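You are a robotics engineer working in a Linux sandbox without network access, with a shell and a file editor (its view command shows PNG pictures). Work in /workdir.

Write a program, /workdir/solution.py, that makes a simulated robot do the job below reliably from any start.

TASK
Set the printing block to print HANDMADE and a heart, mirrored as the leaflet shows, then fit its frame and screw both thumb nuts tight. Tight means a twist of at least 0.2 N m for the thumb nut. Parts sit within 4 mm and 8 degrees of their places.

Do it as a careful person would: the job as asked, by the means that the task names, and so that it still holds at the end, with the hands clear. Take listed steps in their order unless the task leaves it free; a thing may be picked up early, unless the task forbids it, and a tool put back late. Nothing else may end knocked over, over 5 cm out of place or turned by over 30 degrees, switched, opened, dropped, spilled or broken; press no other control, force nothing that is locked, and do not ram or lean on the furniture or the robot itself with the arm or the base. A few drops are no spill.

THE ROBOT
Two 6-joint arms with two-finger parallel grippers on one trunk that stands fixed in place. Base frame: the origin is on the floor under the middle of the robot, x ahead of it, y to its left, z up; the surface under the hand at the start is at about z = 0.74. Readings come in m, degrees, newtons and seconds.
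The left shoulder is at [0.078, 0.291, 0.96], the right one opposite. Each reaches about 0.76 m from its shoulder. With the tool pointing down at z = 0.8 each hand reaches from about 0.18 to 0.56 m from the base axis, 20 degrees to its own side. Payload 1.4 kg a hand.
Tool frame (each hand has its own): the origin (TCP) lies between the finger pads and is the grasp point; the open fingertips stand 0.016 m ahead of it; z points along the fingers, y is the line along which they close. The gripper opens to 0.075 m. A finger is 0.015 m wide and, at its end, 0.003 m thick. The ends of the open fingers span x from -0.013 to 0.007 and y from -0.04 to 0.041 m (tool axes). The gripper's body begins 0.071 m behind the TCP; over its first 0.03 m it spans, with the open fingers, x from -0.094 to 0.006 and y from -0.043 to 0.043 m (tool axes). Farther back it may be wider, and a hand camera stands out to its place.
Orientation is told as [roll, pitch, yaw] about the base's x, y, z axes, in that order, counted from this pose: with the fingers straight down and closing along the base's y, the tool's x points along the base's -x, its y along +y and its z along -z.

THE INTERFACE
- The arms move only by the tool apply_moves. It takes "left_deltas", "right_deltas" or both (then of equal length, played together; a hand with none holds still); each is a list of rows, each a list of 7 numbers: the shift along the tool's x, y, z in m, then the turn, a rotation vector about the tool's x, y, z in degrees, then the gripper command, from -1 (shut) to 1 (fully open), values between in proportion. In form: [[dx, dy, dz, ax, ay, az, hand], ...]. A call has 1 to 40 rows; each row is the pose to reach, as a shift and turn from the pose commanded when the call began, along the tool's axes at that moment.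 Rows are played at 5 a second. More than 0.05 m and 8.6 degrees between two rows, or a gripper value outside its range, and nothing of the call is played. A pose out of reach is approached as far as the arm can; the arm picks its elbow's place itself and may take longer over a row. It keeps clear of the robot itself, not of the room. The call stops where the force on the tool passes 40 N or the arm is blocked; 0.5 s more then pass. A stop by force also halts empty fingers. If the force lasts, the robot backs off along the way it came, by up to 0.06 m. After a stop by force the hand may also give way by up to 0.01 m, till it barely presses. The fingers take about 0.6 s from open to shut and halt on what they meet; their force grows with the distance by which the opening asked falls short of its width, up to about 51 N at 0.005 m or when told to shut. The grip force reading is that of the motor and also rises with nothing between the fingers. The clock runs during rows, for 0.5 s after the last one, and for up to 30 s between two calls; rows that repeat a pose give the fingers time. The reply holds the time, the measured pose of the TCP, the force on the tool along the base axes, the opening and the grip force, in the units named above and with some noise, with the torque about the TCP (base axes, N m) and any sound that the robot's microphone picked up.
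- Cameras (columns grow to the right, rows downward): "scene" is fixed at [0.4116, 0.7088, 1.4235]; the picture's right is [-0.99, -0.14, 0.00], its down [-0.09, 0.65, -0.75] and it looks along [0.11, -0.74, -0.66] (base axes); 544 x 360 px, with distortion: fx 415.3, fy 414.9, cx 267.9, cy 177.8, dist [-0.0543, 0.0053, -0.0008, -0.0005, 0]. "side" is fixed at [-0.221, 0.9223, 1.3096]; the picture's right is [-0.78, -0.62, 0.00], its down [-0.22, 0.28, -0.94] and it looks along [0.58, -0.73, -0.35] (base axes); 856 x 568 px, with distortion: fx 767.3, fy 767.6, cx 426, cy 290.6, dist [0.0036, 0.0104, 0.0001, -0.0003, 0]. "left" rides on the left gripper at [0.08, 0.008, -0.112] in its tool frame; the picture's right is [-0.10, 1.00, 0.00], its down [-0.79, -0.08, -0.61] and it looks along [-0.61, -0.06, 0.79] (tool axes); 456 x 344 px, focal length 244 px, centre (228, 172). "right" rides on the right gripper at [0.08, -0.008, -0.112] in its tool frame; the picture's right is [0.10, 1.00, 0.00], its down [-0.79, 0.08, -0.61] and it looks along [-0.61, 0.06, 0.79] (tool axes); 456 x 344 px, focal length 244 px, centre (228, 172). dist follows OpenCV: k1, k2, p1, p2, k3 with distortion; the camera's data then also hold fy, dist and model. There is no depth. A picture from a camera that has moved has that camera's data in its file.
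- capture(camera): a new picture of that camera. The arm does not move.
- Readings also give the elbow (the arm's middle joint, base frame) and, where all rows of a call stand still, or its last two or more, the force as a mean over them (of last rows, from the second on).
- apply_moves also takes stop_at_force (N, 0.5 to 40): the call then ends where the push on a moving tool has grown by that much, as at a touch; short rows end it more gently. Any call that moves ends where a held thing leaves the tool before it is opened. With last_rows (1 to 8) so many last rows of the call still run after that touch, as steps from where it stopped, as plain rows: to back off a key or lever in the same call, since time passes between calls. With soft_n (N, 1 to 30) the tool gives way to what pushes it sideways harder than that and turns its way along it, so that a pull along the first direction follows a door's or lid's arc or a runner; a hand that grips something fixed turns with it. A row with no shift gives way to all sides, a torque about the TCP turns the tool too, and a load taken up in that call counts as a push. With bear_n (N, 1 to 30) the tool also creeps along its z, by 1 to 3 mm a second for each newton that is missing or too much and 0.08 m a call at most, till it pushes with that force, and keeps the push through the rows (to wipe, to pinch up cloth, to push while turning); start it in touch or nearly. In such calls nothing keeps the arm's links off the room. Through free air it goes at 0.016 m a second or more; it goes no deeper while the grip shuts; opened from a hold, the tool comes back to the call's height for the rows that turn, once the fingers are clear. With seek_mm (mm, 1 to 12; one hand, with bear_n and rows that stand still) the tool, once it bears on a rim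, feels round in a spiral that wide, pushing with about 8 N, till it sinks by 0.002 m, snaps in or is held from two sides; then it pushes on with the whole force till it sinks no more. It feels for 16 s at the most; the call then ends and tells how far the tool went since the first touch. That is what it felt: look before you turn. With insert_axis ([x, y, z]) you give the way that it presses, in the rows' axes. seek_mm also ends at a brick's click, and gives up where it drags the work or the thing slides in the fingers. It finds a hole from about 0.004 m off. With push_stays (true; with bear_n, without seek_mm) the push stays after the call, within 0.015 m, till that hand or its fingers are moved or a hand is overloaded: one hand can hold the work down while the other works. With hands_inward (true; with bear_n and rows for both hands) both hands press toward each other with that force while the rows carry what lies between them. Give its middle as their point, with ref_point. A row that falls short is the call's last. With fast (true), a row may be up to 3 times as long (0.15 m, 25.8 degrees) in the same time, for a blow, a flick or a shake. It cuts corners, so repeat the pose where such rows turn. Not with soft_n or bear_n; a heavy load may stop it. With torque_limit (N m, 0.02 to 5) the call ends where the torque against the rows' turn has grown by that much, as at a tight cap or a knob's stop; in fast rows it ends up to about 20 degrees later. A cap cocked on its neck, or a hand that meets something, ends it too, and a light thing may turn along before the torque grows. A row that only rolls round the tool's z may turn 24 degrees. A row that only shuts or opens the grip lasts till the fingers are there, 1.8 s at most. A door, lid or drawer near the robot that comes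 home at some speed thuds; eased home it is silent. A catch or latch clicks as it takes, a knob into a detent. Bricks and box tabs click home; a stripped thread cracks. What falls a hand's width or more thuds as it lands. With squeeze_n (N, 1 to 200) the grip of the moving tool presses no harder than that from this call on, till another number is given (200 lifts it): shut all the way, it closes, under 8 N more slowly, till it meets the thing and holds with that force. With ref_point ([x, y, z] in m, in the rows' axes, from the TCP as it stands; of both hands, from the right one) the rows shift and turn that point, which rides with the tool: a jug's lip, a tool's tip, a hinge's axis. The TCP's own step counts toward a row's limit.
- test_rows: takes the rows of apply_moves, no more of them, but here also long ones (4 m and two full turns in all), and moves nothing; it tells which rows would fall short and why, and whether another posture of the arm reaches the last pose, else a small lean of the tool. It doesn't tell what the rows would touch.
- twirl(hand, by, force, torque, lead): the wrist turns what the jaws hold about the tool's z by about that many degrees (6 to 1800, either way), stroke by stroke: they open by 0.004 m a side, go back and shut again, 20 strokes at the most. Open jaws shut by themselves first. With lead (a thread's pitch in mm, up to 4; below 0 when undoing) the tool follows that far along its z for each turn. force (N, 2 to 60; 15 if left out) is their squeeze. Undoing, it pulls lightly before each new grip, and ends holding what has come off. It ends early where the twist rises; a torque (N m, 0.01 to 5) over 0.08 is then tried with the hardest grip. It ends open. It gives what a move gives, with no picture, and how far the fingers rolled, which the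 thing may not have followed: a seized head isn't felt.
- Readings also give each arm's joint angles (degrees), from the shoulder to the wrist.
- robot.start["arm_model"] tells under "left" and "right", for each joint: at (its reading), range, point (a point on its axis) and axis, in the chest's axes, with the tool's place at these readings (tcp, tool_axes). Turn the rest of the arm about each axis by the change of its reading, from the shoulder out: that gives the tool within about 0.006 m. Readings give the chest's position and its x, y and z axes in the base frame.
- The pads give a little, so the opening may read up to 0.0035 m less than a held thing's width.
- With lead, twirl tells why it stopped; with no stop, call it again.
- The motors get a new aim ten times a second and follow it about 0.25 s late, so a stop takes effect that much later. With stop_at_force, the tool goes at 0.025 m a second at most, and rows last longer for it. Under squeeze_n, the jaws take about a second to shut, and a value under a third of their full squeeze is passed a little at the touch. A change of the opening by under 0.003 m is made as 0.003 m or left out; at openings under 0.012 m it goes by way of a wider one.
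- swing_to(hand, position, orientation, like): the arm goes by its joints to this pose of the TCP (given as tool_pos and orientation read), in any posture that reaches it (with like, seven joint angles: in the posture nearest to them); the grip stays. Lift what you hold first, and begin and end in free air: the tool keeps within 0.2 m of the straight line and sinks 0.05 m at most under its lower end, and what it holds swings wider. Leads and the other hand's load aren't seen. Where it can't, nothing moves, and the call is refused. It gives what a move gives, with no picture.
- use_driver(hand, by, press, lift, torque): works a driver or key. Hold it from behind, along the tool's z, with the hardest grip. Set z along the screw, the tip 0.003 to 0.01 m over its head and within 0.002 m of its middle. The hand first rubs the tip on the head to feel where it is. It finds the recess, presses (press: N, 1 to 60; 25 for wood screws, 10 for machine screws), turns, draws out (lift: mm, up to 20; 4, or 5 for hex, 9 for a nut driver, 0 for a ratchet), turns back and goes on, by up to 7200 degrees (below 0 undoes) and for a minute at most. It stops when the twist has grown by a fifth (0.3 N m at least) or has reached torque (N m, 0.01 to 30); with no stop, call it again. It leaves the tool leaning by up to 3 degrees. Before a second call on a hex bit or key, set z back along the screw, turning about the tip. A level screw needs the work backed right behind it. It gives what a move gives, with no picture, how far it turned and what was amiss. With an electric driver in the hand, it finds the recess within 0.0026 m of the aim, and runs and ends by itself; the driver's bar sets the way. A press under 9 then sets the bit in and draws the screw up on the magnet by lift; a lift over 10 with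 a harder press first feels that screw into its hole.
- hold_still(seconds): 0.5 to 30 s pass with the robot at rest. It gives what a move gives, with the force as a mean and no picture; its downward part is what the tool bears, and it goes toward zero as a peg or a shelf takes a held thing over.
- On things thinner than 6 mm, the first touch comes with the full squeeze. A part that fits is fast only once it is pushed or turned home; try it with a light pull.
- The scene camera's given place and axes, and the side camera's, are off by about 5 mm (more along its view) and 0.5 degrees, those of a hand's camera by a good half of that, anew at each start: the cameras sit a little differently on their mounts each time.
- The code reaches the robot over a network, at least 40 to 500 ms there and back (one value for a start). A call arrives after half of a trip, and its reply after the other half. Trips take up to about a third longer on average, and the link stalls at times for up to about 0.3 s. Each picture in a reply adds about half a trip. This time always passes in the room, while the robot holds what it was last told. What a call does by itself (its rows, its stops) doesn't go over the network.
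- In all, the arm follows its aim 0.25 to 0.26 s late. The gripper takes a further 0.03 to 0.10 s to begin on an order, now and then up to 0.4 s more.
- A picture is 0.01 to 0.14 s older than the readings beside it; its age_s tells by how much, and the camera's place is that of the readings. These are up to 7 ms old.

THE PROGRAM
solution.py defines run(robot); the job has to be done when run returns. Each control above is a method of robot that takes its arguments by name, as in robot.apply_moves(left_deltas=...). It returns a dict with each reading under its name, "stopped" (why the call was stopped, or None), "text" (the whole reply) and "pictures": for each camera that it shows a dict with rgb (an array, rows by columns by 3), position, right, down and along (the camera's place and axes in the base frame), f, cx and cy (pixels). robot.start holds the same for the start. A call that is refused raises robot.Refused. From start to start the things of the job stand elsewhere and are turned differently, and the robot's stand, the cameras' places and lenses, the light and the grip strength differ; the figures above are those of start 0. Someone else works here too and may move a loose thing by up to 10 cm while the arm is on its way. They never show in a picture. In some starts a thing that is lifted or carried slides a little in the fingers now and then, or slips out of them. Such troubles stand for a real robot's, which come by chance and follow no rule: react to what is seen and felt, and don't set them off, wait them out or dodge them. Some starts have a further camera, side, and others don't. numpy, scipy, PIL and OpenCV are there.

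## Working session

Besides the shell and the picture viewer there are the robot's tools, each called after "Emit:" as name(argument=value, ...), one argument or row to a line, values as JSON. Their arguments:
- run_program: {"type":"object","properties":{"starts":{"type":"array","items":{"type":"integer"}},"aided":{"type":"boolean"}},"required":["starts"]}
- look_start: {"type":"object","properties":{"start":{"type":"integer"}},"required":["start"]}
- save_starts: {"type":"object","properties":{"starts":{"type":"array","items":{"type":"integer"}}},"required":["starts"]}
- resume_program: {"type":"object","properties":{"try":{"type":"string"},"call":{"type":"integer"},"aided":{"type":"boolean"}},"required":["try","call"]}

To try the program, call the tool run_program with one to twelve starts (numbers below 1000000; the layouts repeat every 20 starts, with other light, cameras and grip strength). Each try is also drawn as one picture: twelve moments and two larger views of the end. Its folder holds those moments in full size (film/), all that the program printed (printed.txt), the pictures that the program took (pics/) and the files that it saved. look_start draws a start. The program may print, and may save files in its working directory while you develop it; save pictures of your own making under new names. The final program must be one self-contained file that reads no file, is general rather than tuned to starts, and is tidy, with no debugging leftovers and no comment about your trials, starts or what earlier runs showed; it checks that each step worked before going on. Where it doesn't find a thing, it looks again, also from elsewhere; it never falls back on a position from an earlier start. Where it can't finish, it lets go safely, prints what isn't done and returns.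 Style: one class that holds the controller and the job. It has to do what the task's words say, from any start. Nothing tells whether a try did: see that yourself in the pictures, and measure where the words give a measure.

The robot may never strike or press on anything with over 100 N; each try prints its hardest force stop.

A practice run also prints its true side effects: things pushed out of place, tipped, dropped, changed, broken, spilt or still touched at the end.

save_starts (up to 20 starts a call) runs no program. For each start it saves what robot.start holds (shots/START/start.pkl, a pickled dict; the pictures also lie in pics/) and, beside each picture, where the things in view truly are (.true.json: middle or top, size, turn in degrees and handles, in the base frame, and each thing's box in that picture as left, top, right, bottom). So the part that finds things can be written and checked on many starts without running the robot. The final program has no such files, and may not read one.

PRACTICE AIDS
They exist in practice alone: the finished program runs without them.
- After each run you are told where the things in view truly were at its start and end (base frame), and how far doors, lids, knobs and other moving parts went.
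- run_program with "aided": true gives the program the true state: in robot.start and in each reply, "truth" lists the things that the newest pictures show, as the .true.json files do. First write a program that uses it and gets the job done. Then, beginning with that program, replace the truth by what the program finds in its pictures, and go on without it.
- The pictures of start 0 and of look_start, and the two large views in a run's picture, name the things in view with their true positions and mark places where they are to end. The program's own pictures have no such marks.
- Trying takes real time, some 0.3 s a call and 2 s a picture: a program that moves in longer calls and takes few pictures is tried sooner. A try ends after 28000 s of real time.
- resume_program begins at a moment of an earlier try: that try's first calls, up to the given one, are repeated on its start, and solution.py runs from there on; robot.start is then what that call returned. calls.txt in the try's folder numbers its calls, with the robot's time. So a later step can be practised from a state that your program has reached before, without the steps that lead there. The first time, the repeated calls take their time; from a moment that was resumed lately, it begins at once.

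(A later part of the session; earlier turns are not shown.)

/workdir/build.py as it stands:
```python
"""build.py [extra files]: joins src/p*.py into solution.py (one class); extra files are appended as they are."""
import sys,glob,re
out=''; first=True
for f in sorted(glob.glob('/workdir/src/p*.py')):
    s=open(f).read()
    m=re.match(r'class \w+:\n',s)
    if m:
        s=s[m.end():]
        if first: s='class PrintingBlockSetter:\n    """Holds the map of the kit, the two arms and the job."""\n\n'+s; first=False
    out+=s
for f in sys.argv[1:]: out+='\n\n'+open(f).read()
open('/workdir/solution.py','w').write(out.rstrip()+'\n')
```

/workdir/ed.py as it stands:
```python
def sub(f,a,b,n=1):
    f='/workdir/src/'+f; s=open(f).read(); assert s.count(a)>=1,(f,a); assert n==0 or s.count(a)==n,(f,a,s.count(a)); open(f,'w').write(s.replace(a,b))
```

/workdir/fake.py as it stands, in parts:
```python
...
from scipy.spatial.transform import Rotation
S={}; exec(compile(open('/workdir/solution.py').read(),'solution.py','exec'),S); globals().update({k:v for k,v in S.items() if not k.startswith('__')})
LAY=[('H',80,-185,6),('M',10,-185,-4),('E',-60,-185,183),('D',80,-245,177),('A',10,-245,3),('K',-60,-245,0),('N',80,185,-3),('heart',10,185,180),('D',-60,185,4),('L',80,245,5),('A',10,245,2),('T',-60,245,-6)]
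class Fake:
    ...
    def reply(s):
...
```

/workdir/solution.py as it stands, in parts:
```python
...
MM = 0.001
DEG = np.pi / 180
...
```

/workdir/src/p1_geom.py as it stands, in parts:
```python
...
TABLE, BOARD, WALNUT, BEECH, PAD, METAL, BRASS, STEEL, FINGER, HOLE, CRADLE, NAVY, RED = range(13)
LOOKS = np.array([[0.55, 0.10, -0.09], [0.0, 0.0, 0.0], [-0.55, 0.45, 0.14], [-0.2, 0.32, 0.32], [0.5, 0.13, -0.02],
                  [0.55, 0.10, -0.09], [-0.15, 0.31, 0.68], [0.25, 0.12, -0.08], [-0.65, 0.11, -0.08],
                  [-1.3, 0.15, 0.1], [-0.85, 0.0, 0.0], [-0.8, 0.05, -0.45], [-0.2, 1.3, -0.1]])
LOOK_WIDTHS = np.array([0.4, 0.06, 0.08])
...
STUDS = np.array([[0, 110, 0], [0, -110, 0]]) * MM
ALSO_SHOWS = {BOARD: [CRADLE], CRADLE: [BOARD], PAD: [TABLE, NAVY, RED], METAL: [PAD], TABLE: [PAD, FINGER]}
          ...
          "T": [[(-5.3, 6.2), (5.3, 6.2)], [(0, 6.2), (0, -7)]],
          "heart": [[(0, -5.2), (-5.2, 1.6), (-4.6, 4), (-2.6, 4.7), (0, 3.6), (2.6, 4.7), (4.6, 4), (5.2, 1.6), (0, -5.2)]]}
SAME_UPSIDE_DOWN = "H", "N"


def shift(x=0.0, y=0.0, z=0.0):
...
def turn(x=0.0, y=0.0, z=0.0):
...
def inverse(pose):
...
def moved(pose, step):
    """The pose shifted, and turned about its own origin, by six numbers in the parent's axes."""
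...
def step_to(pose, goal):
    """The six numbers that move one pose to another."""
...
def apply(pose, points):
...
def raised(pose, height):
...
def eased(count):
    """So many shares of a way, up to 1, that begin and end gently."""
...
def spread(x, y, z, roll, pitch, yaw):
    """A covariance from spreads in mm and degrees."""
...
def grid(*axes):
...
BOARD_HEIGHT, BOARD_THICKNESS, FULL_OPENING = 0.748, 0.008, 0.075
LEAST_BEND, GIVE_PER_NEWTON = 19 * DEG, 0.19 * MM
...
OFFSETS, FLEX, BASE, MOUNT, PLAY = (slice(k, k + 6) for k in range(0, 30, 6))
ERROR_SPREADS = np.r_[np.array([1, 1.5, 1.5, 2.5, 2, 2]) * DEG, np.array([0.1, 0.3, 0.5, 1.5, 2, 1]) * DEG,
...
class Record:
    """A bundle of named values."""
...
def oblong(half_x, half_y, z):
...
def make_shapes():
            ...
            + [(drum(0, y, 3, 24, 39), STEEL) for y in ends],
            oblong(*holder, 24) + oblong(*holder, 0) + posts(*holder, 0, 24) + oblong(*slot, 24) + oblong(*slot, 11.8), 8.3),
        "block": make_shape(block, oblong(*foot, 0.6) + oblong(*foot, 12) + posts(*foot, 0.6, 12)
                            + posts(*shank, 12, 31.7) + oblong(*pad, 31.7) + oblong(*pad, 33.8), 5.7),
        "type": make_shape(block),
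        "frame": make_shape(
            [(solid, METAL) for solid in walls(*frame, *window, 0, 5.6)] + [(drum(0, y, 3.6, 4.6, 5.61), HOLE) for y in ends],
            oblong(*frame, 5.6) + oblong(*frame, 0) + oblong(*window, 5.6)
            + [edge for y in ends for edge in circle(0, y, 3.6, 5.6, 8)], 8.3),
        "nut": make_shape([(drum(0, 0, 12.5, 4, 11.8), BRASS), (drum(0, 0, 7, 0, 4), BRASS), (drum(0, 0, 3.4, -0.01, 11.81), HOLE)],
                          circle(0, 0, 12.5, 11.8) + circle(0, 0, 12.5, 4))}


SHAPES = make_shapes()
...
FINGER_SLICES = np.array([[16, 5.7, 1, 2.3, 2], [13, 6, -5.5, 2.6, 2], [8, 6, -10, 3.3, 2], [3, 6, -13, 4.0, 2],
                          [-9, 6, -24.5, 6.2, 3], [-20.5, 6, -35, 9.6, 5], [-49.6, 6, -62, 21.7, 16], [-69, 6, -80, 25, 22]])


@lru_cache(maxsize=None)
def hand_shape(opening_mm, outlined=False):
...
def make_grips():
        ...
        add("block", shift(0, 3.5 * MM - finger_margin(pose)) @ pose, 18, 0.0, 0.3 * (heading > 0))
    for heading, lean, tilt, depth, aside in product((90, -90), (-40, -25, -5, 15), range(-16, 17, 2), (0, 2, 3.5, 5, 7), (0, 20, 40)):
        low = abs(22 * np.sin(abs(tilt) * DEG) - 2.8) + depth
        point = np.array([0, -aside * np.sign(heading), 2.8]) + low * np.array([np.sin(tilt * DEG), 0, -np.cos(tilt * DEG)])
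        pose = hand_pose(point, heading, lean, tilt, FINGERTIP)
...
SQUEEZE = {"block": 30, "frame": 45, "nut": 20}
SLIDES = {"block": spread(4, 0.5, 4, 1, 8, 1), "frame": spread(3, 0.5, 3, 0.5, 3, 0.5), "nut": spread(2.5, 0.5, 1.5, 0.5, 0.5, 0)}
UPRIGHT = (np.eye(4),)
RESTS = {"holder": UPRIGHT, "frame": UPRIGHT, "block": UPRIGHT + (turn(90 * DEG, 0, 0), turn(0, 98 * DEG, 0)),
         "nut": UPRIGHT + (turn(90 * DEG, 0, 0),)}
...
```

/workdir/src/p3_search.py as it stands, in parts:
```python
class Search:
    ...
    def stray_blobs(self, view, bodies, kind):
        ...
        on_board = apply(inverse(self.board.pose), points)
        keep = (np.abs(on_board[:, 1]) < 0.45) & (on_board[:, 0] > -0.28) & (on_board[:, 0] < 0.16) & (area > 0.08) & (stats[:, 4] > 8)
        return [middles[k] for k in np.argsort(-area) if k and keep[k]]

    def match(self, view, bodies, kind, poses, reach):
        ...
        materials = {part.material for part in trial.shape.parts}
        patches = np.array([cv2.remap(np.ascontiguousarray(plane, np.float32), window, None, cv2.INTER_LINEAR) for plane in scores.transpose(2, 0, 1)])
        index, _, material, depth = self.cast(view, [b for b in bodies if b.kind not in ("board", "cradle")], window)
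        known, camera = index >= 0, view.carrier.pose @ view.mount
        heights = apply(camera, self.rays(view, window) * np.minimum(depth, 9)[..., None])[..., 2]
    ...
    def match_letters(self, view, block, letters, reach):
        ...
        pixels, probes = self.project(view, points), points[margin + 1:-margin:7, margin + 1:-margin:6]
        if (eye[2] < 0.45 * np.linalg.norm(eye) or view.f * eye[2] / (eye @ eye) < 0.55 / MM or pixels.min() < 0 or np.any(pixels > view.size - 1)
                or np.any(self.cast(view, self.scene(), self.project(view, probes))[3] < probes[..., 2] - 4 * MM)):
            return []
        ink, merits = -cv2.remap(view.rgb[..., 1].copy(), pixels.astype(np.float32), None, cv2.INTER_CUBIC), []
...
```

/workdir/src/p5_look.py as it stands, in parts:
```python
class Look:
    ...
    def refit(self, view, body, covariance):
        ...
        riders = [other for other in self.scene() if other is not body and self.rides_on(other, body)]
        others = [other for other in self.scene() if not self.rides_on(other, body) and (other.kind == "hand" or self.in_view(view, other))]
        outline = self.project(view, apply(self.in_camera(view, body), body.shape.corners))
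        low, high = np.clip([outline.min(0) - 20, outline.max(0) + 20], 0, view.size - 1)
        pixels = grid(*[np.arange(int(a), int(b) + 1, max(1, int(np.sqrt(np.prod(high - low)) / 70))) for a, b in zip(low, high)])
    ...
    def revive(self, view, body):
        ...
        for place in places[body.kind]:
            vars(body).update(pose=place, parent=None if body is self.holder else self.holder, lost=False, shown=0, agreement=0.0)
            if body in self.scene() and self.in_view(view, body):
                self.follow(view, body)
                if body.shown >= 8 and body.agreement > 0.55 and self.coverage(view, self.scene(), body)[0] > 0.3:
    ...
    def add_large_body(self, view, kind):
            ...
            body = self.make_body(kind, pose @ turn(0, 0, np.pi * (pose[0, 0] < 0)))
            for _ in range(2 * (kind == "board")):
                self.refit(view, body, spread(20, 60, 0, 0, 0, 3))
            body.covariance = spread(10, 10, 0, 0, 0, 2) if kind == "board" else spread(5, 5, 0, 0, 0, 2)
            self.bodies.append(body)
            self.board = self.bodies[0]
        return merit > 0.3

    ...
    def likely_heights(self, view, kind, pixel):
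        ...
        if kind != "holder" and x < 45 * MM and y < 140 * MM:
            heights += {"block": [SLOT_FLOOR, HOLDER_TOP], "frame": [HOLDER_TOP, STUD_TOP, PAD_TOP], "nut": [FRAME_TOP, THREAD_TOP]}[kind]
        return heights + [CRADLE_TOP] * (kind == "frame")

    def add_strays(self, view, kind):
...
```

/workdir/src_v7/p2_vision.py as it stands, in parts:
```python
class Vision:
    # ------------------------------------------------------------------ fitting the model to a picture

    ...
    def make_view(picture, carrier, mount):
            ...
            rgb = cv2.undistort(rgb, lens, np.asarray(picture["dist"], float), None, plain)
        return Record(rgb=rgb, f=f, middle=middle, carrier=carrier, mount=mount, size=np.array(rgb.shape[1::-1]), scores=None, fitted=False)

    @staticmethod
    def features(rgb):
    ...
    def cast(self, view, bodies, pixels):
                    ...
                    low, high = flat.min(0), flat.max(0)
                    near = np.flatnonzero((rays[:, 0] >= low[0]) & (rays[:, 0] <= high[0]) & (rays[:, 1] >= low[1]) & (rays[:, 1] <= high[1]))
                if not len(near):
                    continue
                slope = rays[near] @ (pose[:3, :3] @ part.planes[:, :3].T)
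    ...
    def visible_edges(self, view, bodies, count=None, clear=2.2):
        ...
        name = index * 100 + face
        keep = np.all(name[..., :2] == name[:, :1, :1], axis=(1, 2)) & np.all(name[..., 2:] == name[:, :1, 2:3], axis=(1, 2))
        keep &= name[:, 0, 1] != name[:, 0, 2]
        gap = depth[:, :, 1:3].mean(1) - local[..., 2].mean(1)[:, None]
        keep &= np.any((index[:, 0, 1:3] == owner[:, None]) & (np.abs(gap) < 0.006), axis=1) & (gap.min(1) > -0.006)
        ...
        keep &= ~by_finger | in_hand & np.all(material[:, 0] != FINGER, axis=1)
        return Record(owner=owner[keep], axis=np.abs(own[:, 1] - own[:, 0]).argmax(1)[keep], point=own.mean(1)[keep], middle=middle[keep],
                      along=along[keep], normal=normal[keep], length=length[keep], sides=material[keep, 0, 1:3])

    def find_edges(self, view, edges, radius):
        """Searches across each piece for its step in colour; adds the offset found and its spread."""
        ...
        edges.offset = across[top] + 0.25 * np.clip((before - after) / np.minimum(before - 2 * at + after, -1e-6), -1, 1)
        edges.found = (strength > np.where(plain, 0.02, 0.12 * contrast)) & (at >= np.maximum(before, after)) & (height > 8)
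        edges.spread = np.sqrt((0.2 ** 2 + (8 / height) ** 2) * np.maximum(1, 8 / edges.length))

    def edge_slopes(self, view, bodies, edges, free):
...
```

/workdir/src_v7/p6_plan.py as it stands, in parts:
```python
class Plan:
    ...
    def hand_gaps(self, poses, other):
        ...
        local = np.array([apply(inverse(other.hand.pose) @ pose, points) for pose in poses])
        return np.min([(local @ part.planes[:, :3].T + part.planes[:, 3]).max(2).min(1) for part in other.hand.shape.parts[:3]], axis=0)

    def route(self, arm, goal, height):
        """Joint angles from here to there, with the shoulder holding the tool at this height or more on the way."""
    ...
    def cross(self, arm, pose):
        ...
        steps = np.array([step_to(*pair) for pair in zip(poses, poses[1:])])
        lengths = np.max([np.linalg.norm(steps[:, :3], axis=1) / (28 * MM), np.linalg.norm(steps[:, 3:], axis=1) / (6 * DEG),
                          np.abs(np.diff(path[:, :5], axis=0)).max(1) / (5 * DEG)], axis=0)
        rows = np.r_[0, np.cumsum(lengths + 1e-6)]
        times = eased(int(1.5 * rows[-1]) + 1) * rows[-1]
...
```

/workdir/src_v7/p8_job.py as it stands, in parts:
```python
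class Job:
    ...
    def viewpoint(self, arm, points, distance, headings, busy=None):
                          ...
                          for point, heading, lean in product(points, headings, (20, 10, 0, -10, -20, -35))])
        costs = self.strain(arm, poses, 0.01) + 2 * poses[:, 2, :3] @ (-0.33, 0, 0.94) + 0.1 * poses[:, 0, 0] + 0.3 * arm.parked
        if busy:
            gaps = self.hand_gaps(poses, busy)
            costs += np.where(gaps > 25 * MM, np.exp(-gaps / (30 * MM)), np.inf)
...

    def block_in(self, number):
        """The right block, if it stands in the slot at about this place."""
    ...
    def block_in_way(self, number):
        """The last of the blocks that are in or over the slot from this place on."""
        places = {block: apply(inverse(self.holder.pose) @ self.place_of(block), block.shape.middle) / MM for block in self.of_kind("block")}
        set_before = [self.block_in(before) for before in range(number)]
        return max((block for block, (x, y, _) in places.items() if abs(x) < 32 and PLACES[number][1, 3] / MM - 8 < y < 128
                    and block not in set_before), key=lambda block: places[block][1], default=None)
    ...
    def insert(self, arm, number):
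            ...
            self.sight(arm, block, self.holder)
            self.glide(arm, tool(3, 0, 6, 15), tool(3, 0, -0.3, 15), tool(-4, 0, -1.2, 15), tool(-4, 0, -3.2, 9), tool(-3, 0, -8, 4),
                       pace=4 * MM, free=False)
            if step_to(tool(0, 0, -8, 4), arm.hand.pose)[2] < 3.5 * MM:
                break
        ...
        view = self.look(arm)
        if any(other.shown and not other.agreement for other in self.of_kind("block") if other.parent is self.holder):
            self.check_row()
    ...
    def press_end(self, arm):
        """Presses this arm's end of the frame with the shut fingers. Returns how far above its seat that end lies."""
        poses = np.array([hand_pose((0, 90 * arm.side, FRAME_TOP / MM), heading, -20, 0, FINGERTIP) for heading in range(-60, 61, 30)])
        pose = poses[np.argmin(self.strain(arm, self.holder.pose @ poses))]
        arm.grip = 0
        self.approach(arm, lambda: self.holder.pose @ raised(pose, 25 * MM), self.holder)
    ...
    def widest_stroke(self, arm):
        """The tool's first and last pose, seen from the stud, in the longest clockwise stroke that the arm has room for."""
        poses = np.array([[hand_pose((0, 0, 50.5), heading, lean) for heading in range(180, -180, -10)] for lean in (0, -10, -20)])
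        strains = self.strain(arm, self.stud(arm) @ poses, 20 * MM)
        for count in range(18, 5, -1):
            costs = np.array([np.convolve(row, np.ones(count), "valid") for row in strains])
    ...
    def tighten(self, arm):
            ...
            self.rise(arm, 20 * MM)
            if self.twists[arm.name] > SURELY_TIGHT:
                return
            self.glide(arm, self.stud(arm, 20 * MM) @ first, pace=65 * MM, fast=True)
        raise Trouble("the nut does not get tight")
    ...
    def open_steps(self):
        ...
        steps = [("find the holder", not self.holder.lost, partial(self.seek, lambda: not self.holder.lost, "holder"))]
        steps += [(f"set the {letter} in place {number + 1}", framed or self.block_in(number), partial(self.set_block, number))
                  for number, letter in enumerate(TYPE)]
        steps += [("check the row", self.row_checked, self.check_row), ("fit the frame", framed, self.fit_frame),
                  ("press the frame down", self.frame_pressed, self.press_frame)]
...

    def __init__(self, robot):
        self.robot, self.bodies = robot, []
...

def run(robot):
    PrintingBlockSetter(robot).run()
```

```bash
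cd /workdir && python3 build.py && cp solution.py tmp/before.py && cp -r src src_v8 && cat > tmp/wrap.py <<'EOF'
N={}
def R(f,n,t,m=None): N.setdefault(f,[]).append((n,m or n,t.strip('\n')))
f='p1_geom.py'
R(f,9,'''
CRADLE_TOP, SLOT_FLOOR, HOLDER_TOP, FRAME_TOP = 12 * MM, 12 * MM, 24 * MM, 30 * MM
THREAD_TOP, STUD_TOP, PAD_TOP = 36 * MM, 39 * MM, 46 * MM''')
R(f,23,'''
          "heart": [[(0, -5.2), (-5.2, 1.6), (-4.6, 4), (-2.6, 4.7), (0, 3.6),
                     (2.6, 4.7), (4.6, 4), (5.2, 1.6), (0, -5.2)]]}''')
R(f,187,'''
            oblong(*holder, 24) + oblong(*holder, 0) + posts(*holder, 0, 24)
            + oblong(*slot, 24) + oblong(*slot, 11.8), 8.3),''')
R(f,192,'''
            [(solid, METAL) for solid in walls(*frame, *window, 0, 5.6)]
            + [(drum(0, y, 3.6, 4.6, 5.61), HOLE) for y in ends],''')
R(f,195,'''
        "nut": make_shape(
            [(drum(0, 0, 12.5, 4, 11.8), BRASS), (drum(0, 0, 7, 0, 4), BRASS), (drum(0, 0, 3.4, -0.01, 11.81), HOLE)],
            circle(0, 0, 12.5, 11.8) + circle(0, 0, 12.5, 4))}''',196)
R(f,203,'''
                          [-9, 6, -24.5, 6.2, 3], [-20.5, 6, -35, 9.6, 5], [-49.6, 6, -62, 21.7, 16],
                          [-69, 6, -80, 25, 22]])
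HAND_BOXES = (-94, 8, -64, 64, -107, -57), (88, 108, -18, 18, -135, -112), (-85, 0, -45, 45, -220, -107)''')
R(f,209,'''
    solids = [(box(*sides), FINGER) for sides in HAND_BOXES]''')
R(f,212,'''
        slices = [np.array([[front, 0, z], [front, thick, z], [back, thin, z], [back, 0, z]]) * [1, side, 1]
                  + [0, side * opening_mm / 2, 0] for z, front, back, thick, thin in FINGER_SLICES]''',213)
R(f,260,'''
    """The ways to hold each kind of part. An arm can put it in its place with those whose fitting cost is finite."""''')
R(f,267,'''
        pose = hand_pose((0, 0, 28), heading, lean, 0, (-1.5, 0, 8 + back))
        add("block", pose, 18 if heading % 180 else 15.6, 0.1 + back / 20, np.inf)''')
R(f,271,'''
    for heading, lean, tilt, depth, aside in product((90, -90), (-40, -25, -5, 15), range(-16, 17, 2),
                                                     (0, 2, 3.5, 5, 7), (0, 20, 40)):''')
R(f,273,'''
        point = low * np.sin(tilt * DEG), -aside * np.sign(heading), 2.8 - low * np.cos(tilt * DEG)''')
R(f,276,'''
            cost = abs(tilt) / 15 + (7 - depth) / 5 + aside / 50
            add("frame", pose if depth else above_floor(pose, 58, 1 * MM), 44, cost,''')
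R(f,280,'''
        fitting = 0.0 if lean in (0, -15, -30) else np.inf
        add("nut", above_floor(pose, 25, 2.5 * MM) if abs(lean) < 35 else pose, 24.5, 0.0, fitting)''')
R(f,289,'''
SLIDES = {"block": spread(4, 0.5, 4, 1, 8, 1), "frame": spread(3, 0.5, 3, 0.5, 3, 0.5),
          "nut": spread(2.5, 0.5, 1.5, 0.5, 0.5, 0)}''')
f='p2_vision.py'
R(f,34,'''
        return Record(rgb=rgb, f=f, middle=middle, carrier=carrier, mount=mount, size=np.array(rgb.shape[1::-1]),
                      scores=None, fitted=False)''')
R(f,67,'''
                    near = np.flatnonzero((rays[:, 0] >= low[0]) & (rays[:, 0] <= high[0])
                                          & (rays[:, 1] >= low[1]) & (rays[:, 1] <= high[1]))''')
R(f,77,'''
                index[rows], face[rows] = number, part.faces[which[hit]]
                material[rows], depth[rows] = part.material, entry[hit]''')
R(f,95,'''
        keep = np.all(name[..., :2] == name[:, :1, :1], axis=(1, 2))
        keep &= np.all(name[..., 2:] == name[:, :1, 2:3], axis=(1, 2))''')
R(f,103,'''
        return Record(owner=owner[keep], axis=np.abs(own[:, 1] - own[:, 0]).argmax(1)[keep], point=own.mean(1)[keep],
                      middle=middle[keep], along=along[keep], normal=normal[keep], length=length[keep],
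                      sides=material[keep, 0, 1:3])''',104)
R(f,122,'''
        nearness = np.exp(-0.7 * (across / radius) ** 2)
        best = np.argmax(np.where(peak, score * nearness, -1), axis=1).clip(6, len(across) - 7)''')
R(f,127,'''
        step = step / (np.linalg.norm(step, axis=1, keepdims=True) + 1e-6)
        rise = np.einsum("nmc,nc->nm", gaussian_filter1d(light, 1.2, axis=1, order=1), step)''')
R(f,132,'''
        curvature = np.minimum(before - 2 * at + after, -1e-6)
        edges.offset = across[top] + 0.25 * np.clip((before - after) / curvature, -1, 1)''')
R(f,133,'''
        edges.found = (strength > np.where(plain, 0.02, 0.12 * contrast)) & (at >= np.maximum(before, after))
        edges.found &= height > 8''')
f='p3_search.py'
R(f,14,'''
            distance = np.stack([np.square((looks - look) / LOOK_WIDTHS).sum(-1) for look in LOOKS], -1)''')
R(f,16,'''
            scores = [scores[..., [k] + ALSO_SHOWS.get(k, [])].max(-1) for k in range(len(LOOKS))]
            view.scores, view.free = np.stack(scores, -1) * 2 - 1, self.enlarged(view, material != FINGER)''',17)
R(f,29,'''
                    pixel, radius = self.project(view, point), view.f * 0.05 / point[2]
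                    cv2.circle(view.free, tuple(map(int, pixel)), int(radius), 0, -1)

    @staticmethod
    def enlarged(view, mask):
        return cv2.resize(mask.astype(np.uint8), tuple(view.size), interpolation=cv2.INTER_NEAREST)''')
R(f,40,'''
        around = [body for body in bodies if body.kind != "hand" and not self.rides_on(body, view.carrier)]
        material = self.cast(view, around, pixels)[2]''')
R(f,76,'''
        parts = SHAPES[kind].parts + (make_shape(solids).parts if solids else [])
        return Record(**{**vars(SHAPES[kind]), "parts": parts})''')
R(f,85,'''
        mask &= self.enlarged(view, cv2.dilate(known.astype(np.uint8), np.ones((3, 3)))) == 0''')
R(f,91,'''
        keep = (np.abs(on_board[:, 1]) < 0.45) & (on_board[:, 0] > -0.28) & (on_board[:, 0] < 0.16)
        keep &= (area > 0.08) & (stats[:, 4] > 8)''')
R(f,105,'''
        patches = np.array([cv2.remap(np.ascontiguousarray(plane, np.float32), window, None, cv2.INTER_LINEAR)
                            for plane in scores.transpose(2, 0, 1)])''')
R(f,126,'''
        offset = self.ground_point(view, centre + slid, height) - self.ground_point(view, centre, height)
        return shift(*offset) @ pose, peak / max(area, 1)''')
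R(f,147,'''
                poses = [self.resting_pose(kind, rest, yaw, point, height) for yaw in yaws]
                pose, merit = self.match(view, bodies, kind, poses, reach)''')
R(f,163,'''
        if (eye[2] < 0.45 * np.linalg.norm(eye) or view.f * eye[2] / (eye @ eye) < 0.55 / MM
                or pixels.min() < 0 or np.any(pixels > view.size - 1)''')
R(f,169,'''
                glyph = glyph_image(letter)[::way, ::way].copy()
                _, merit, _, spot = cv2.minMaxLoc(cv2.matchTemplate(ink, glyph, cv2.TM_CCOEFF_NORMED))''')
f='p4_arms.py'
R(f,32,'''
        pitch = np.arctan2(-axes[4, 2], axes[4] @ radial)
        drop = ((wrist - points[0]) @ (1j * radial + [0, 0, 1]) - flat[3]) / np.exp(1j * pitch)''')
R(f,96,'''
        at_tool = arm.errors[MOUNT] + nearness * arm.errors[PLAY]
        return moved(np.eye(4), arm.errors[BASE]), moved(np.eye(4), at_tool), nearness''')
R(f,117,'''
        growth = np.diag((1 - keep ** 2 + 1e-4) * ERROR_SPREADS ** 2)
        arm.error_covariance = arm.error_covariance * np.outer(keep, keep) + growth''')
R(f,146,'''
        grip = float(2 * arm.grip / FULL_OPENING - 1)
        rows = [[*map(float, step[:3]), *map(float, step[3:] / DEG), grip] for step in steps]''')
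R(f,169,'''
            poses = inverse(origin) @ self.forward(arm, np.array(commands))[0]
            self.send(arm, [step_to(np.eye(4), pose) for pose in poses], **options)''')
R(f,200,'''
        shares = eased(int(height / (8 * MM)) + 2)
        return self.play(arm, [arm.aim - [0, share * height / 0.5, 0, 0, 0, 0] for share in shares])''')
f='p5_look.py'
R(f,5,'''
        known = [body for body in self.bodies if not any(link.lost for link in self.chain(body))]
        return known + [arm.hand for arm in self.arms]''')
R(f,32,'''
                wanted = self.of_kind(kind, lost=True) or search and kind in ("block", "nut")
                if wanted and (kind == "holder" or not self.holder.lost):''')
R(f,81,'''
        """Notes how many edge pieces of a body show and what share agrees; no one direction outweighs the others."""''')
R(f,119,'''
        others = [other for other in self.scene()
                  if not self.rides_on(other, body) and (other.kind == "hand" or self.in_view(view, other))]''')
R(f,122,'''
        stride = max(1, int(np.sqrt(np.prod(high - low)) / 70))
        pixels = grid(*[np.arange(int(a), int(b) + 1, stride) for a, b in zip(low, high)])''')
R(f,137,'''
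        levers = np.repeat([1, body.shape.radius], 3)
        ways = [way for way in np.eye(6) if np.linalg.norm(way @ axes * levers) > 1.5 * MM]''')
R(f,154,'''
                slid = np.abs(apply(body.pose, STUDS) - apply(before["pose"], STUDS)).max()
                if (body.kind == "block" and body.agreement < before["agreement"] + 0.2
                        or body.kind == "frame" and slid < 2 * MM):''',155)
R(f,158,'''
                close = np.linalg.norm(self.in_camera(view, body)[:3, 3]) < 0.19
                if body.parent is None or body.kind == "nut" and close:''')
R(f,162,'''
        """Searches for a thing near its place in the map. A loose one that should show but doesn't counts as lost."""''')
R(f,177,'''
        """Takes a lost thing back if the picture shows it in its seat, or the holder near its last place."""''')
R(f,182,'''
            vars(body).update(pose=place, parent=None if body is self.holder else self.holder,
                              lost=False, shown=0, agreement=0.0)''')
R(f,222,'''
        limits = self.board.shape.corners.max(0)[:2] + 3 * MM
        beside = np.any(np.abs(apply(inverse(self.board.pose), points)[..., :2]) > limits, axis=-1)''')
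R(f,230,'''
            heights += {"block": [SLOT_FLOOR, HOLDER_TOP], "frame": [HOLDER_TOP, STUD_TOP, PAD_TOP],
                        "nut": [FRAME_TOP, THREAD_TOP]}[kind]''')
R(f,238,'''
            known = [body for body in self.scene() if body.kind == kind]
            if self.cast(view, known, pixel[None])[0][0] >= 0 or large and not lost:''')
R(f,240,'''
            heights = self.likely_heights(view, kind, pixel)
            pose, merit = self.locate(view, self.scene(), kind, pixel, RESTS[kind] if lost else UPRIGHT, heights)''')
R(f,243,'''
            pose = pose @ turn(0, 0, np.pi * (large and pose[0, 0] < 0))
            body = self.make_body(kind, pose, shape=self.sought_shape(kind))''')
R(f,255,'''
            body.pose = shift(0, np.sign(offsets[:, 1].mean()) * STUDS[0, 1], max(offsets[0, 2], FRAME_TOP))
            body.parent = self.holder
        body.shape = SHAPES[body.kind]
        body.covariance = 50 * self.unrest(body) + (0 if body.parent else body.covariance)''',256)
R(f,267,'''
                merits = self.match_letters(view, block, [block.letter], 5)
                merit, _, upside_down, offset = merits[0] if merits else (0.0, None, False, None)
                block.shown, block.agreement = 10 * bool(merits), 0.0
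                if merit > 0.6 and not upside_down and abs(offset[0]) < 2.2 * MM:''',269)
f='p6_plan.py'
R(f,22,'''
        return np.min([(local @ part.planes[:, :3].T + part.planes[:, 3]).max(2).min(1)
                       for part in other.hand.shape.parts[:len(HAND_BOXES)]], axis=0)''')
R(f,54,'''
        lengths = np.max([np.linalg.norm(steps[:, :3], axis=1) / (28 * MM),
                          np.linalg.norm(steps[:, 3:], axis=1) / (6 * DEG),''')
R(f,84,'''
        ways = [np.linalg.norm(step_to(arm.hand.pose, tool) * [3, 3, 3, 1, 1, 1]) for tool in tools]
        cramped = self.gaps(tools, skin(hand_shape(round(arm.opening / MM) + 14)), arm.held) < 0
        costs = self.strain(arm, tools) + ways + 3 * cramped + 2 * (spots[:, 2, 3] < MM)''',85)
R(f,106,'''
            costs[0] += [0.2 * body.tried.count(grip) if direct or np.isinf(grip.fitting).all() else np.inf
                         for grip in grips]''')
R(f,112,'''
                    spot = None if final[end] else states[end]
                    return self.arms[action // len(grips)], grips[action % len(grips)], spot''')
R(f,115,'''
                    openings = [round((grip.width + 2 * room) / MM) for room in (0, FINGER_ROOM)]
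                    points = np.vstack([skin(hand_shape(opening)) for opening in openings])''')
f='p7_hand.py'
R(f,5,'''
        body.pose = inverse(self.place_of(parent)) @ self.place_of(body)
        body.parent, body.covariance = parent, covariance''')
R(f,21,'''
        """Looks, and makes sure that these things show where the map has them; if not, they count as lost."""''')
R(f,69,'''
        lift = max(0, -apply(tool, arm.hand.shape.corners)[:, 2].min())
        self.glide(arm, raised(tool, lift - 0.7 * MM), pace=8 * MM, free=False)''')
f='p8_job.py'
R(f,14,'''
        costs = self.strain(arm, poses, 0.01) + 2 * poses[:, 2, :3] @ (-0.33, 0, 0.94)
        costs += 0.1 * poses[:, 0, 0] + 0.3 * arm.parked''')
R(f,21,'''
        """Looks at a point from about this far above, with the empty hand that suits best. Returns the view, if any."""''')
R(f,57,'''
        """Travels to the pose goal() near the holder and looks at this thing; again if the goal has moved."""''')
R(f,73,'''
        return next((block for block in self.row() if block.letter == TYPE[number]''')
R(f,78,'''
        places = {block: apply(inverse(self.holder.pose) @ self.place_of(block), block.shape.middle) / MM
                  for block in self.of_kind("block")}''')
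R(f,80,'''
        first = PLACES[number][1, 3] / MM - 8
        return max((block for block, (x, y, _) in places.items() if abs(x) < 32 and first < y < 128''')
R(f,106,'''
            """The tool's pose with the block this far from the slot's mouth (mm) and its near edge dipped (degrees)."""''')
R(f,108,'''
            offset = shift(x * MM, (y + along) * MM, z * MM) @ turn(0, -pitch * DEG, 0)
            return self.holder.pose @ mouth @ offset @ inverse(block.pose)''')
R(f,116,'''
            self.glide(arm, tool(3, 0, 6, 15), tool(3, 0, -0.3, 15), tool(-4, 0, -1.2, 15), tool(-4, 0, -3.2, 9),
                       tool(-3, 0, -8, 4), pace=4 * MM, free=False)''',117)
R(f,136,'''
        row = self.row()''')
R(f,140,'''
                reach = max(side * outer.pose[1, 3], side * inner.pose[1, 3] + BLOCK_WIDTH)
                outer.pose = shift(0, side * reach, SLOT_FLOOR)''')
R(f,197,'''
        poses = np.array([hand_pose((0, 90 * arm.side, FRAME_TOP / MM), heading, -20, 0, FINGERTIP)
                          for heading in range(-60, 61, 30)])''')
R(f,202,'''
        give = GIVE_PER_NEWTON * self.reply[arm.name + "_contact_force"][2]
        height = step_to(self.holder.pose @ pose, arm.hand.pose)[2] + give''')
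R(f,210,'''
        row = shift(-0.3 * MM, np.mean([block.pose[1, 3] for block in self.row()]))''')
R(f,259,'''
        on_holder = [nut for nut in self.of_kind("nut") if nut.parent is self.holder]
        return next((nut for nut in on_holder if nut.pose[1, 3] * arm.side > 0), None)''')
R(f,262,'''
        loose = [nut for nut in self.of_kind("nut") if nut.parent is None]
        return max(loose, key=lambda nut: nut.pose[1, 3] * arm.side, default=None)

    def is_tight(self, arm):
        return self.twists[arm.name] > SURELY_TIGHT''')
R(f,282,'''
            places = [self.place_of(nut)[:3, 3], self.stud(arm, THREAD_TOP)[:3, 3]]
            seen, wanted = apply(inverse(arm.hand.pose @ arm.mount), places)''')
R(f,292,'''
        """The tool's first and last pose, seen from the stud, in the longest clockwise stroke that the arm can make."""''')
R(f,293,'''
        poses = np.array([[hand_pose((0, 0, 50.5), heading, lean) for heading in range(180, -180, -10)]
                          for lean in (0, -10, -20)])''')
R(f,345,'''
        """Turns the nut on in small steps until it is well tight. Returns the twist beyond the wrist's own friction."""''')
R(f,369,'''
        steps += [(f"set the {letter} in place {number + 1}", framed or self.block_in(number),
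                   partial(self.set_block, number)) for number, letter in enumerate(TYPE)]''',370)
R(f,373,'''
        steps += [(f"set the {arm.name} nut on its stud", self.nut_on(arm) or self.is_tight(arm),
                   partial(self.start_nut, arm)) for arm in self.arms]
        steps += [(f"screw the {arm.name} nut tight", self.is_tight(arm), partial(self.tighten, arm))
                  for arm in self.arms]''',375)
for f,L in N.items():
    s=open('/workdir/src/'+f).read().split('\n')
    for n,m,t in sorted(L,reverse=True):
        if m>n: print(f,n,'replacing also:',s[n:m])
        s[n-1:m]=t.split('\n')
    open('/workdir/src/'+f,'w').write('\n'.join(s))
EOF
python3 tmp/wrap.py && python3 - <<'E'
from ed import sub
sub('p8_job.py','''    def block_in(self, number):''','''    def row(self):
        """The blocks that stand in the slot, from the robot's right to its left."""
        blocks = [block for block in self.of_kind("block") if block.parent is self.holder]
        return sorted(blocks, key=lambda block: block.pose[1, 3])

    def block_in(self, number):''')
sub('p8_job.py','''for other in self.of_kind("block") if other.parent is self.holder):''','''for other in self.row()):''')
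sub('p8_job.py','''            if self.twists[arm.name] > SURELY_TIGHT:
                return
''','''            if self.is_tight(arm):
                return
''')
sub('p5_look.py','''            for _ in range(2 * (kind == "board")):
                self.refit(view, body, spread(20, 60, 0, 0, 0, 3))
            body.covariance = spread(10, 10, 0, 0, 0, 2) if kind == "board" else spread(5, 5, 0, 0, 0, 2)
            self.bodies.append(body)
            self.board = self.bodies[0]
''','''            body.covariance = spread(5, 5, 0, 0, 0, 2)
            if kind == "board":
                for _ in range(2):
                    self.refit(view, body, spread(20, 60, 0, 0, 0, 3))
                self.board, body.covariance = body, spread(10, 10, 0, 0, 0, 2)
            self.bodies.append(body)
''')
s=open('src/p8_job.py').read()
init=s[s.index('    def __init__(self, robot):'):s.index('\n\ndef run(robot):')]
s=s.replace('\n'+init,''); open('src/p8_job.py','w').write(s)
sub('p2_vision.py','class Vision:\n','class Vision:\n'+init+'\n')
E
python3 build.py; awk 'length($0)>120 {print NR": "$0}' solution.py; tail -30 solution.py; sed -n 70,200p fake.py
```

```text
p1_geom.py 212 replacing also: ['                  for z, front, back, thick, thin in FINGER_SLICES]']
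p1_geom.py 195 replacing also: ['                          circle(0, 0, 12.5, 11.8) + circle(0, 0, 12.5, 4))}']
p2_vision.py 103 replacing also: ['                      along=along[keep], normal=normal[keep], length=length[keep], sides=material[keep, 0, 1:3])']
p3_search.py 16 replacing also: ['            view.free = cv2.resize((material != FINGER).astype(np.uint8), tuple(view.size), interpolation=cv2.INTER_NEAREST)']
p5_look.py 267 replacing also: ['                block.shown, block.agreement = 0 if merit is None else 10, 0.0', '                if block.shown and merit > 0.6 and not upside_down and abs(offset[0]) < 2.2 * MM:']
p5_look.py 255 replacing also: ['        body.shape, body.covariance = SHAPES[body.kind], 50 * self.unrest(body) + (0 if body.parent else body.covariance)']
p5_look.py 154 replacing also: ['                        or body.kind == "frame" and np.abs(apply(body.pose, STUDS) - apply(before["pose"], STUDS)).max() < 2 * MM):']
p6_plan.py 84 replacing also: ['        costs += 3 * (self.gaps(tools, skin(hand_shape(round(arm.opening / MM) + 14)), arm.held) < 0) + 2 * (spots[:, 2, 3] < MM)']
p8_job.py 373 replacing also: ['                  for arm in self.arms]', '        steps += [(f"screw the {arm.name} nut tight", self.twists[arm.name] > SURELY_TIGHT, partial(self.tighten, arm)) for arm in self.arms]']
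p8_job.py 369 replacing also: ['                  for number, letter in enumerate(TYPE)]']
p8_job.py 116 replacing also: ['                       pace=4 * MM, free=False)']
        return True

    def report(self, name, trouble):
        print(f"An attempt to {name} failed: {trouble}.")

    def work(self):
        """Does step after step. Where one keeps failing, the map is checked; in the end it is given up."""
        attempts = Counter()
        while (steps := self.open_steps()) and attempts[steps[0][0]] < 14:
            name, action = steps[0]
            attempts[name] += 1
            checks = (self.search_from_afar, self.survey) if attempts[name] in (6, 10) else (action,)
            self.attempt(name, self.free_hands, *checks)

    def run(self):
        if self.attempt("find the kit", self.find_kit):
            self.attempt("look over the board", self.survey)
            self.work()
            self.attempt("clear the hands", self.free_hands)
            for arm in self.arms:
                self.attempt("park an arm", partial(self.park, arm))
            undone = [name for name, _ in self.open_steps()]
        else:
            undone = ["the whole job"]
        print(f"Not done: {'; '.join(undone)}." if undone else
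              "The printing block is set. Twist on the nuts: {left:.2f} and {right:.2f} N m.".format(**self.twists))


def run(robot):
    PrintingBlockSetter(robot).run()
        s.pics+=1; s.calls+=s.pics>1; V=s.V; P=dict(s.start['pictures'][camera]); P.pop('dist',None)
        if camera in s.arms: a=s.arms[camera]; C=a.read@a.nominal_mount; v=V.make_view(P,a.hand,a.mount); P.update(position=(C[:3,3]+[0,0,.748]).round(4),right=C[:3,0],down=C[:3,1],along=C[:3,2])
        else: v=V.make_view(P,V.make_body('camera',V.camera_pose(P)@shift(.003,.002,.004)),np.eye(4))
        w,h=v.size; px=(grid(np.arange(w*2.),np.arange(h*2.)).reshape(h*2,w*2,2)-.5)/2; B=s.B+[a.hand for a in s.arms.values()]
        idx,face,mat,dep=V.cast(v,B,px); F=LOOKS[mat].copy(); F[...,0]+=np.where(np.isin(mat,(WALNUT,BEECH,METAL,BRASS)),((face*7)%5-2)*.13,0)
        for n,b in enumerate(B):
            m=(idx==n)&(mat==PAD)
            if b.kind=='block' and m.any():
                l=apply(inverse(V.in_camera(v,b)),V.rays(v,px[m])*dep[m][:,None])/MM; ink=glyph_image(b.letter)[(16-l[:,0]*2).astype(int).clip(0,31),(14-l[:,1]*2).astype(int).clip(0,27)]>.5
                F[m]=np.where(ink[:,None],LOOKS[RED if b.letter=='heart' else NAVY],F[m])
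        F+=[4.8,-.04,.15]; g=F[...,0]-(F[...,1]-F[...,2])/3; rgb=np.maximum(np.exp(np.stack([g+F[...,1],g,g-F[...,2]],-1))-8,0).astype(np.float32)
        P['rgb']=(cv2.GaussianBlur(cv2.resize(rgb**2.2,(w,h),interpolation=cv2.INTER_AREA),(0,0),.6)**(1/2.2)+s.rng.normal(size=(h,w,3))*1.5).clip(0,255).astype(np.uint8)
        cv2.imwrite(f'/workdir/tmp/fake/{s.pics:03d}_{camera}.png',P['rgb'][...,::-1]); return dict(pictures={camera:P},text='')
if __name__=='__main__':
    os.makedirs('/workdir/tmp/fake',exist_ok=True); os.chdir('/workdir/tmp/fake'); f=Fake(int(sys.argv[1]))
    if len(sys.argv)>2: exec(open('/workdir/'+sys.argv[2]).read())
    S['run'](f); print('FAKE end',f.calls,'calls',f.pics,'pics',round(f.t),'s')
```

```bash
cd /workdir && sed -e "s#/workdir/solution.py#/workdir/tmp/before.py#; s#/workdir/tmp/fake#/workdir/tmp/fake0#g" fake.py > tmp/fake_before.py && (OMP_NUM_THREADS=1 timeout 560 python3 tmp/fake_before.py 8 > tmp/fb.txt 2>&1 & OMP_NUM_THREADS=1 timeout 560 python3 fake.py 8 > tmp/fa.txt 2>&1; wait); diff tmp/fb.txt tmp/fa.txt && echo same; wc -l tmp/fa.txt; grep -v "FAKE hit" tmp/fa.txt | tail -32 | cut -c1-200
```

```text
same
40 tmp/fa.txt
FAKE release block H at [ -55.  -140.2   -0.6] drop -0.6 tilt 0.2
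FAKE release block H at [ -0.  -62.3  11.6] drop -0.4 tilt 0.2
FAKE release block A at [  0.  -48.2  11.4] drop -0.6 tilt 0.1
FAKE release block N at [  0.  -32.4  11.4] drop -0.6 tilt 0.2
FAKE release block D at [  0.  -16.4  11.2] drop -0.8 tilt 0.1
FAKE release block M at [ -55.  -160.4   -0.9] drop -0.9 tilt 0.2
FAKE release block M at [-0.  -0.4 11.3] drop -0.7 tilt 0.1
FAKE release block A at [ -83.2 -160.2   -0.9] drop -0.9 tilt 0.2
FAKE release block A at [-0.1 15.6 11.3] drop -0.7 tilt 0.2
FAKE release block D at [ -55.  -140.2   -0.8] drop -0.8 tilt 0.1
FAKE release block D at [-0.  31.6 11.3] drop -0.7 tilt 0.1
FAKE release block E at [ -83.  -160.2   -0.6] drop -0.6 tilt 0.0
FAKE release block E at [ 0.  47.5 11.4] drop -0.6 tilt 0.4
FAKE release block heart at [-0.1 62.1 10.9] drop -1.1 tilt 0.2
FAKE release frame None at [-0.1 -0.4 31.9] drop 7.9 tilt 0.3
An attempt to press the frame down failed: the frame does not lie flat on the holder.
An attempt to press the frame down failed: the frame does not lie flat on the holder.
An attempt to press the frame down failed: the frame does not lie flat on the holder.
An attempt to press the frame down failed: the frame does not lie flat on the holder.
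An attempt to press the frame down failed: the frame does not lie flat on the holder.
An attempt to press the frame down failed: the frame does not lie flat on the holder.
An attempt to press the frame down failed: the frame does not lie flat on the holder.
An attempt to press the frame down failed: the frame does not lie flat on the holder.
An attempt to press the frame down failed: the frame does not lie flat on the holder.
An attempt to press the frame down failed: the frame does not lie flat on the holder.
An attempt to press the frame down failed: the frame does not lie flat on the holder.
An attempt to press the frame down failed: the frame does not lie flat on the holder.
Not done: fit the frame; press the frame down; set the left nut on its stud; set the right nut on its stud; screw the left nut tight; screw the right nut tight; check the finished block.
FAKE end 557 calls 162 pics 1309 s
```

```bash
cd /workdir && (OMP_NUM_THREADS=1 timeout 400 python3 fake.py 8 hk.py 2>&1 | grep -v "FAKE hit" | tail -8 | cut -c1-200) ; python3 - <<'E'
import cv2,numpy as np
ims=[]
for n in range(1000,1080):
    im=cv2.imread(f'/workdir/shots/{n}/pics/000_scene.png'); im=cv2.resize(im,(192,128),interpolation=cv2.INTER_AREA); cv2.putText(im,str(n),(2,14),0,0.5,(0,0,255),2); ims.append(im)
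cv2.imwrite('/workdir/tmp/o.png',np.vstack([np.hstack(ims[i:i+10]) for i in range(0,80,10)]))
E
```

```text
Traceback (most recent call last):
  File "/workdir/fake.py", line 85, in <module>
    if len(sys.argv)>2: exec(open('/workdir/'+sys.argv[2]).read())
                        ~~~~^^^^^^^^^^^^^^^^^^^^^^^^^^^^^^^^^^^^^^
  File "<string>", line 1, in <module>
KeyError: 'X'
```

View /workdir/tmp/o.png

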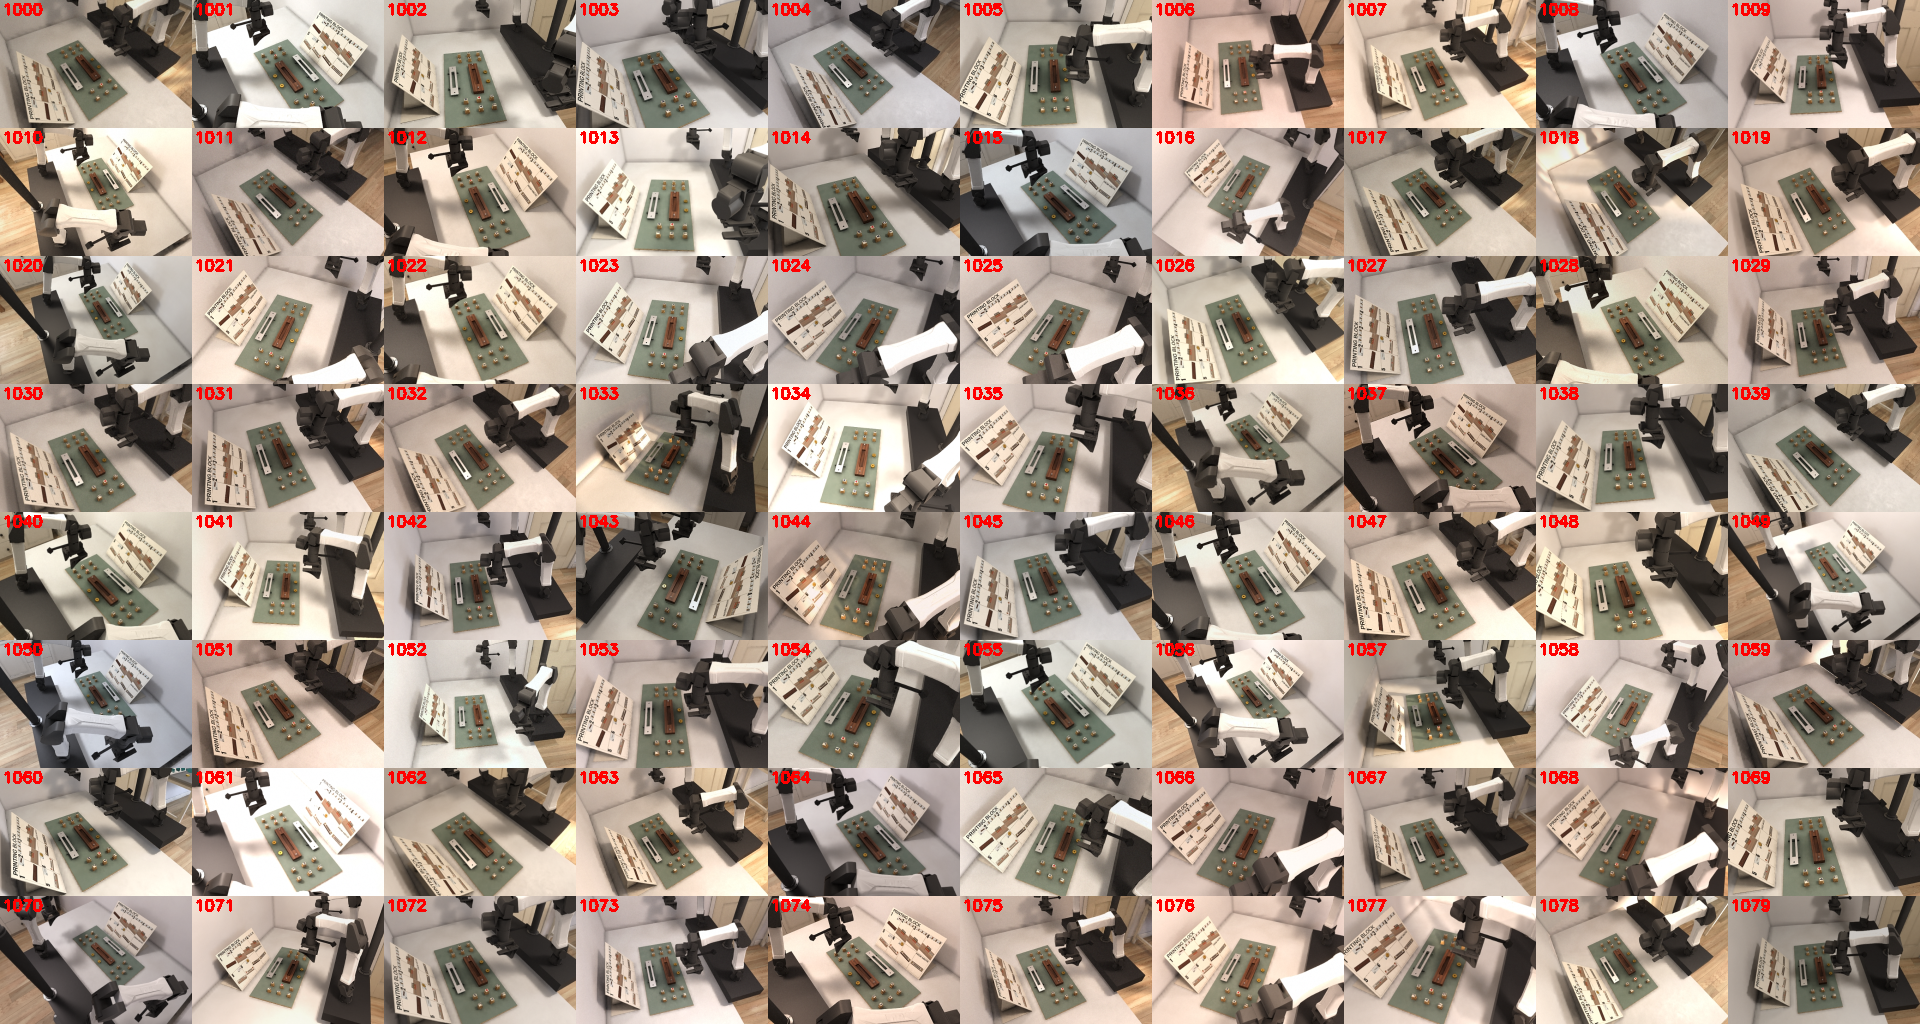

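```bash
cd /workdir && python3 build.py xd.py && (OMP_NUM_THREADS=1 timeout 400 python3 fake.py 8 hk.py 2>&1 | grep -v "FAKE hit" | tail -6 | cut -c1-200)
```

```text
FAKE release nut None at [   0.  -110.1   30. ] drop -7.0 tilt 0.1
FAKE release nut None at [  -0.  -110.1   29.6] drop -7.4 tilt 0.0
FAKE release nut None at [   0.6 -109.2   29.6] drop -7.4 tilt 0.0
The printing block is set. Twist on the nuts: 0.40 and 0.40 N m.
calls 165 pics 27 cpu 70
FAKE end 165 calls 28 pics 292 s
```

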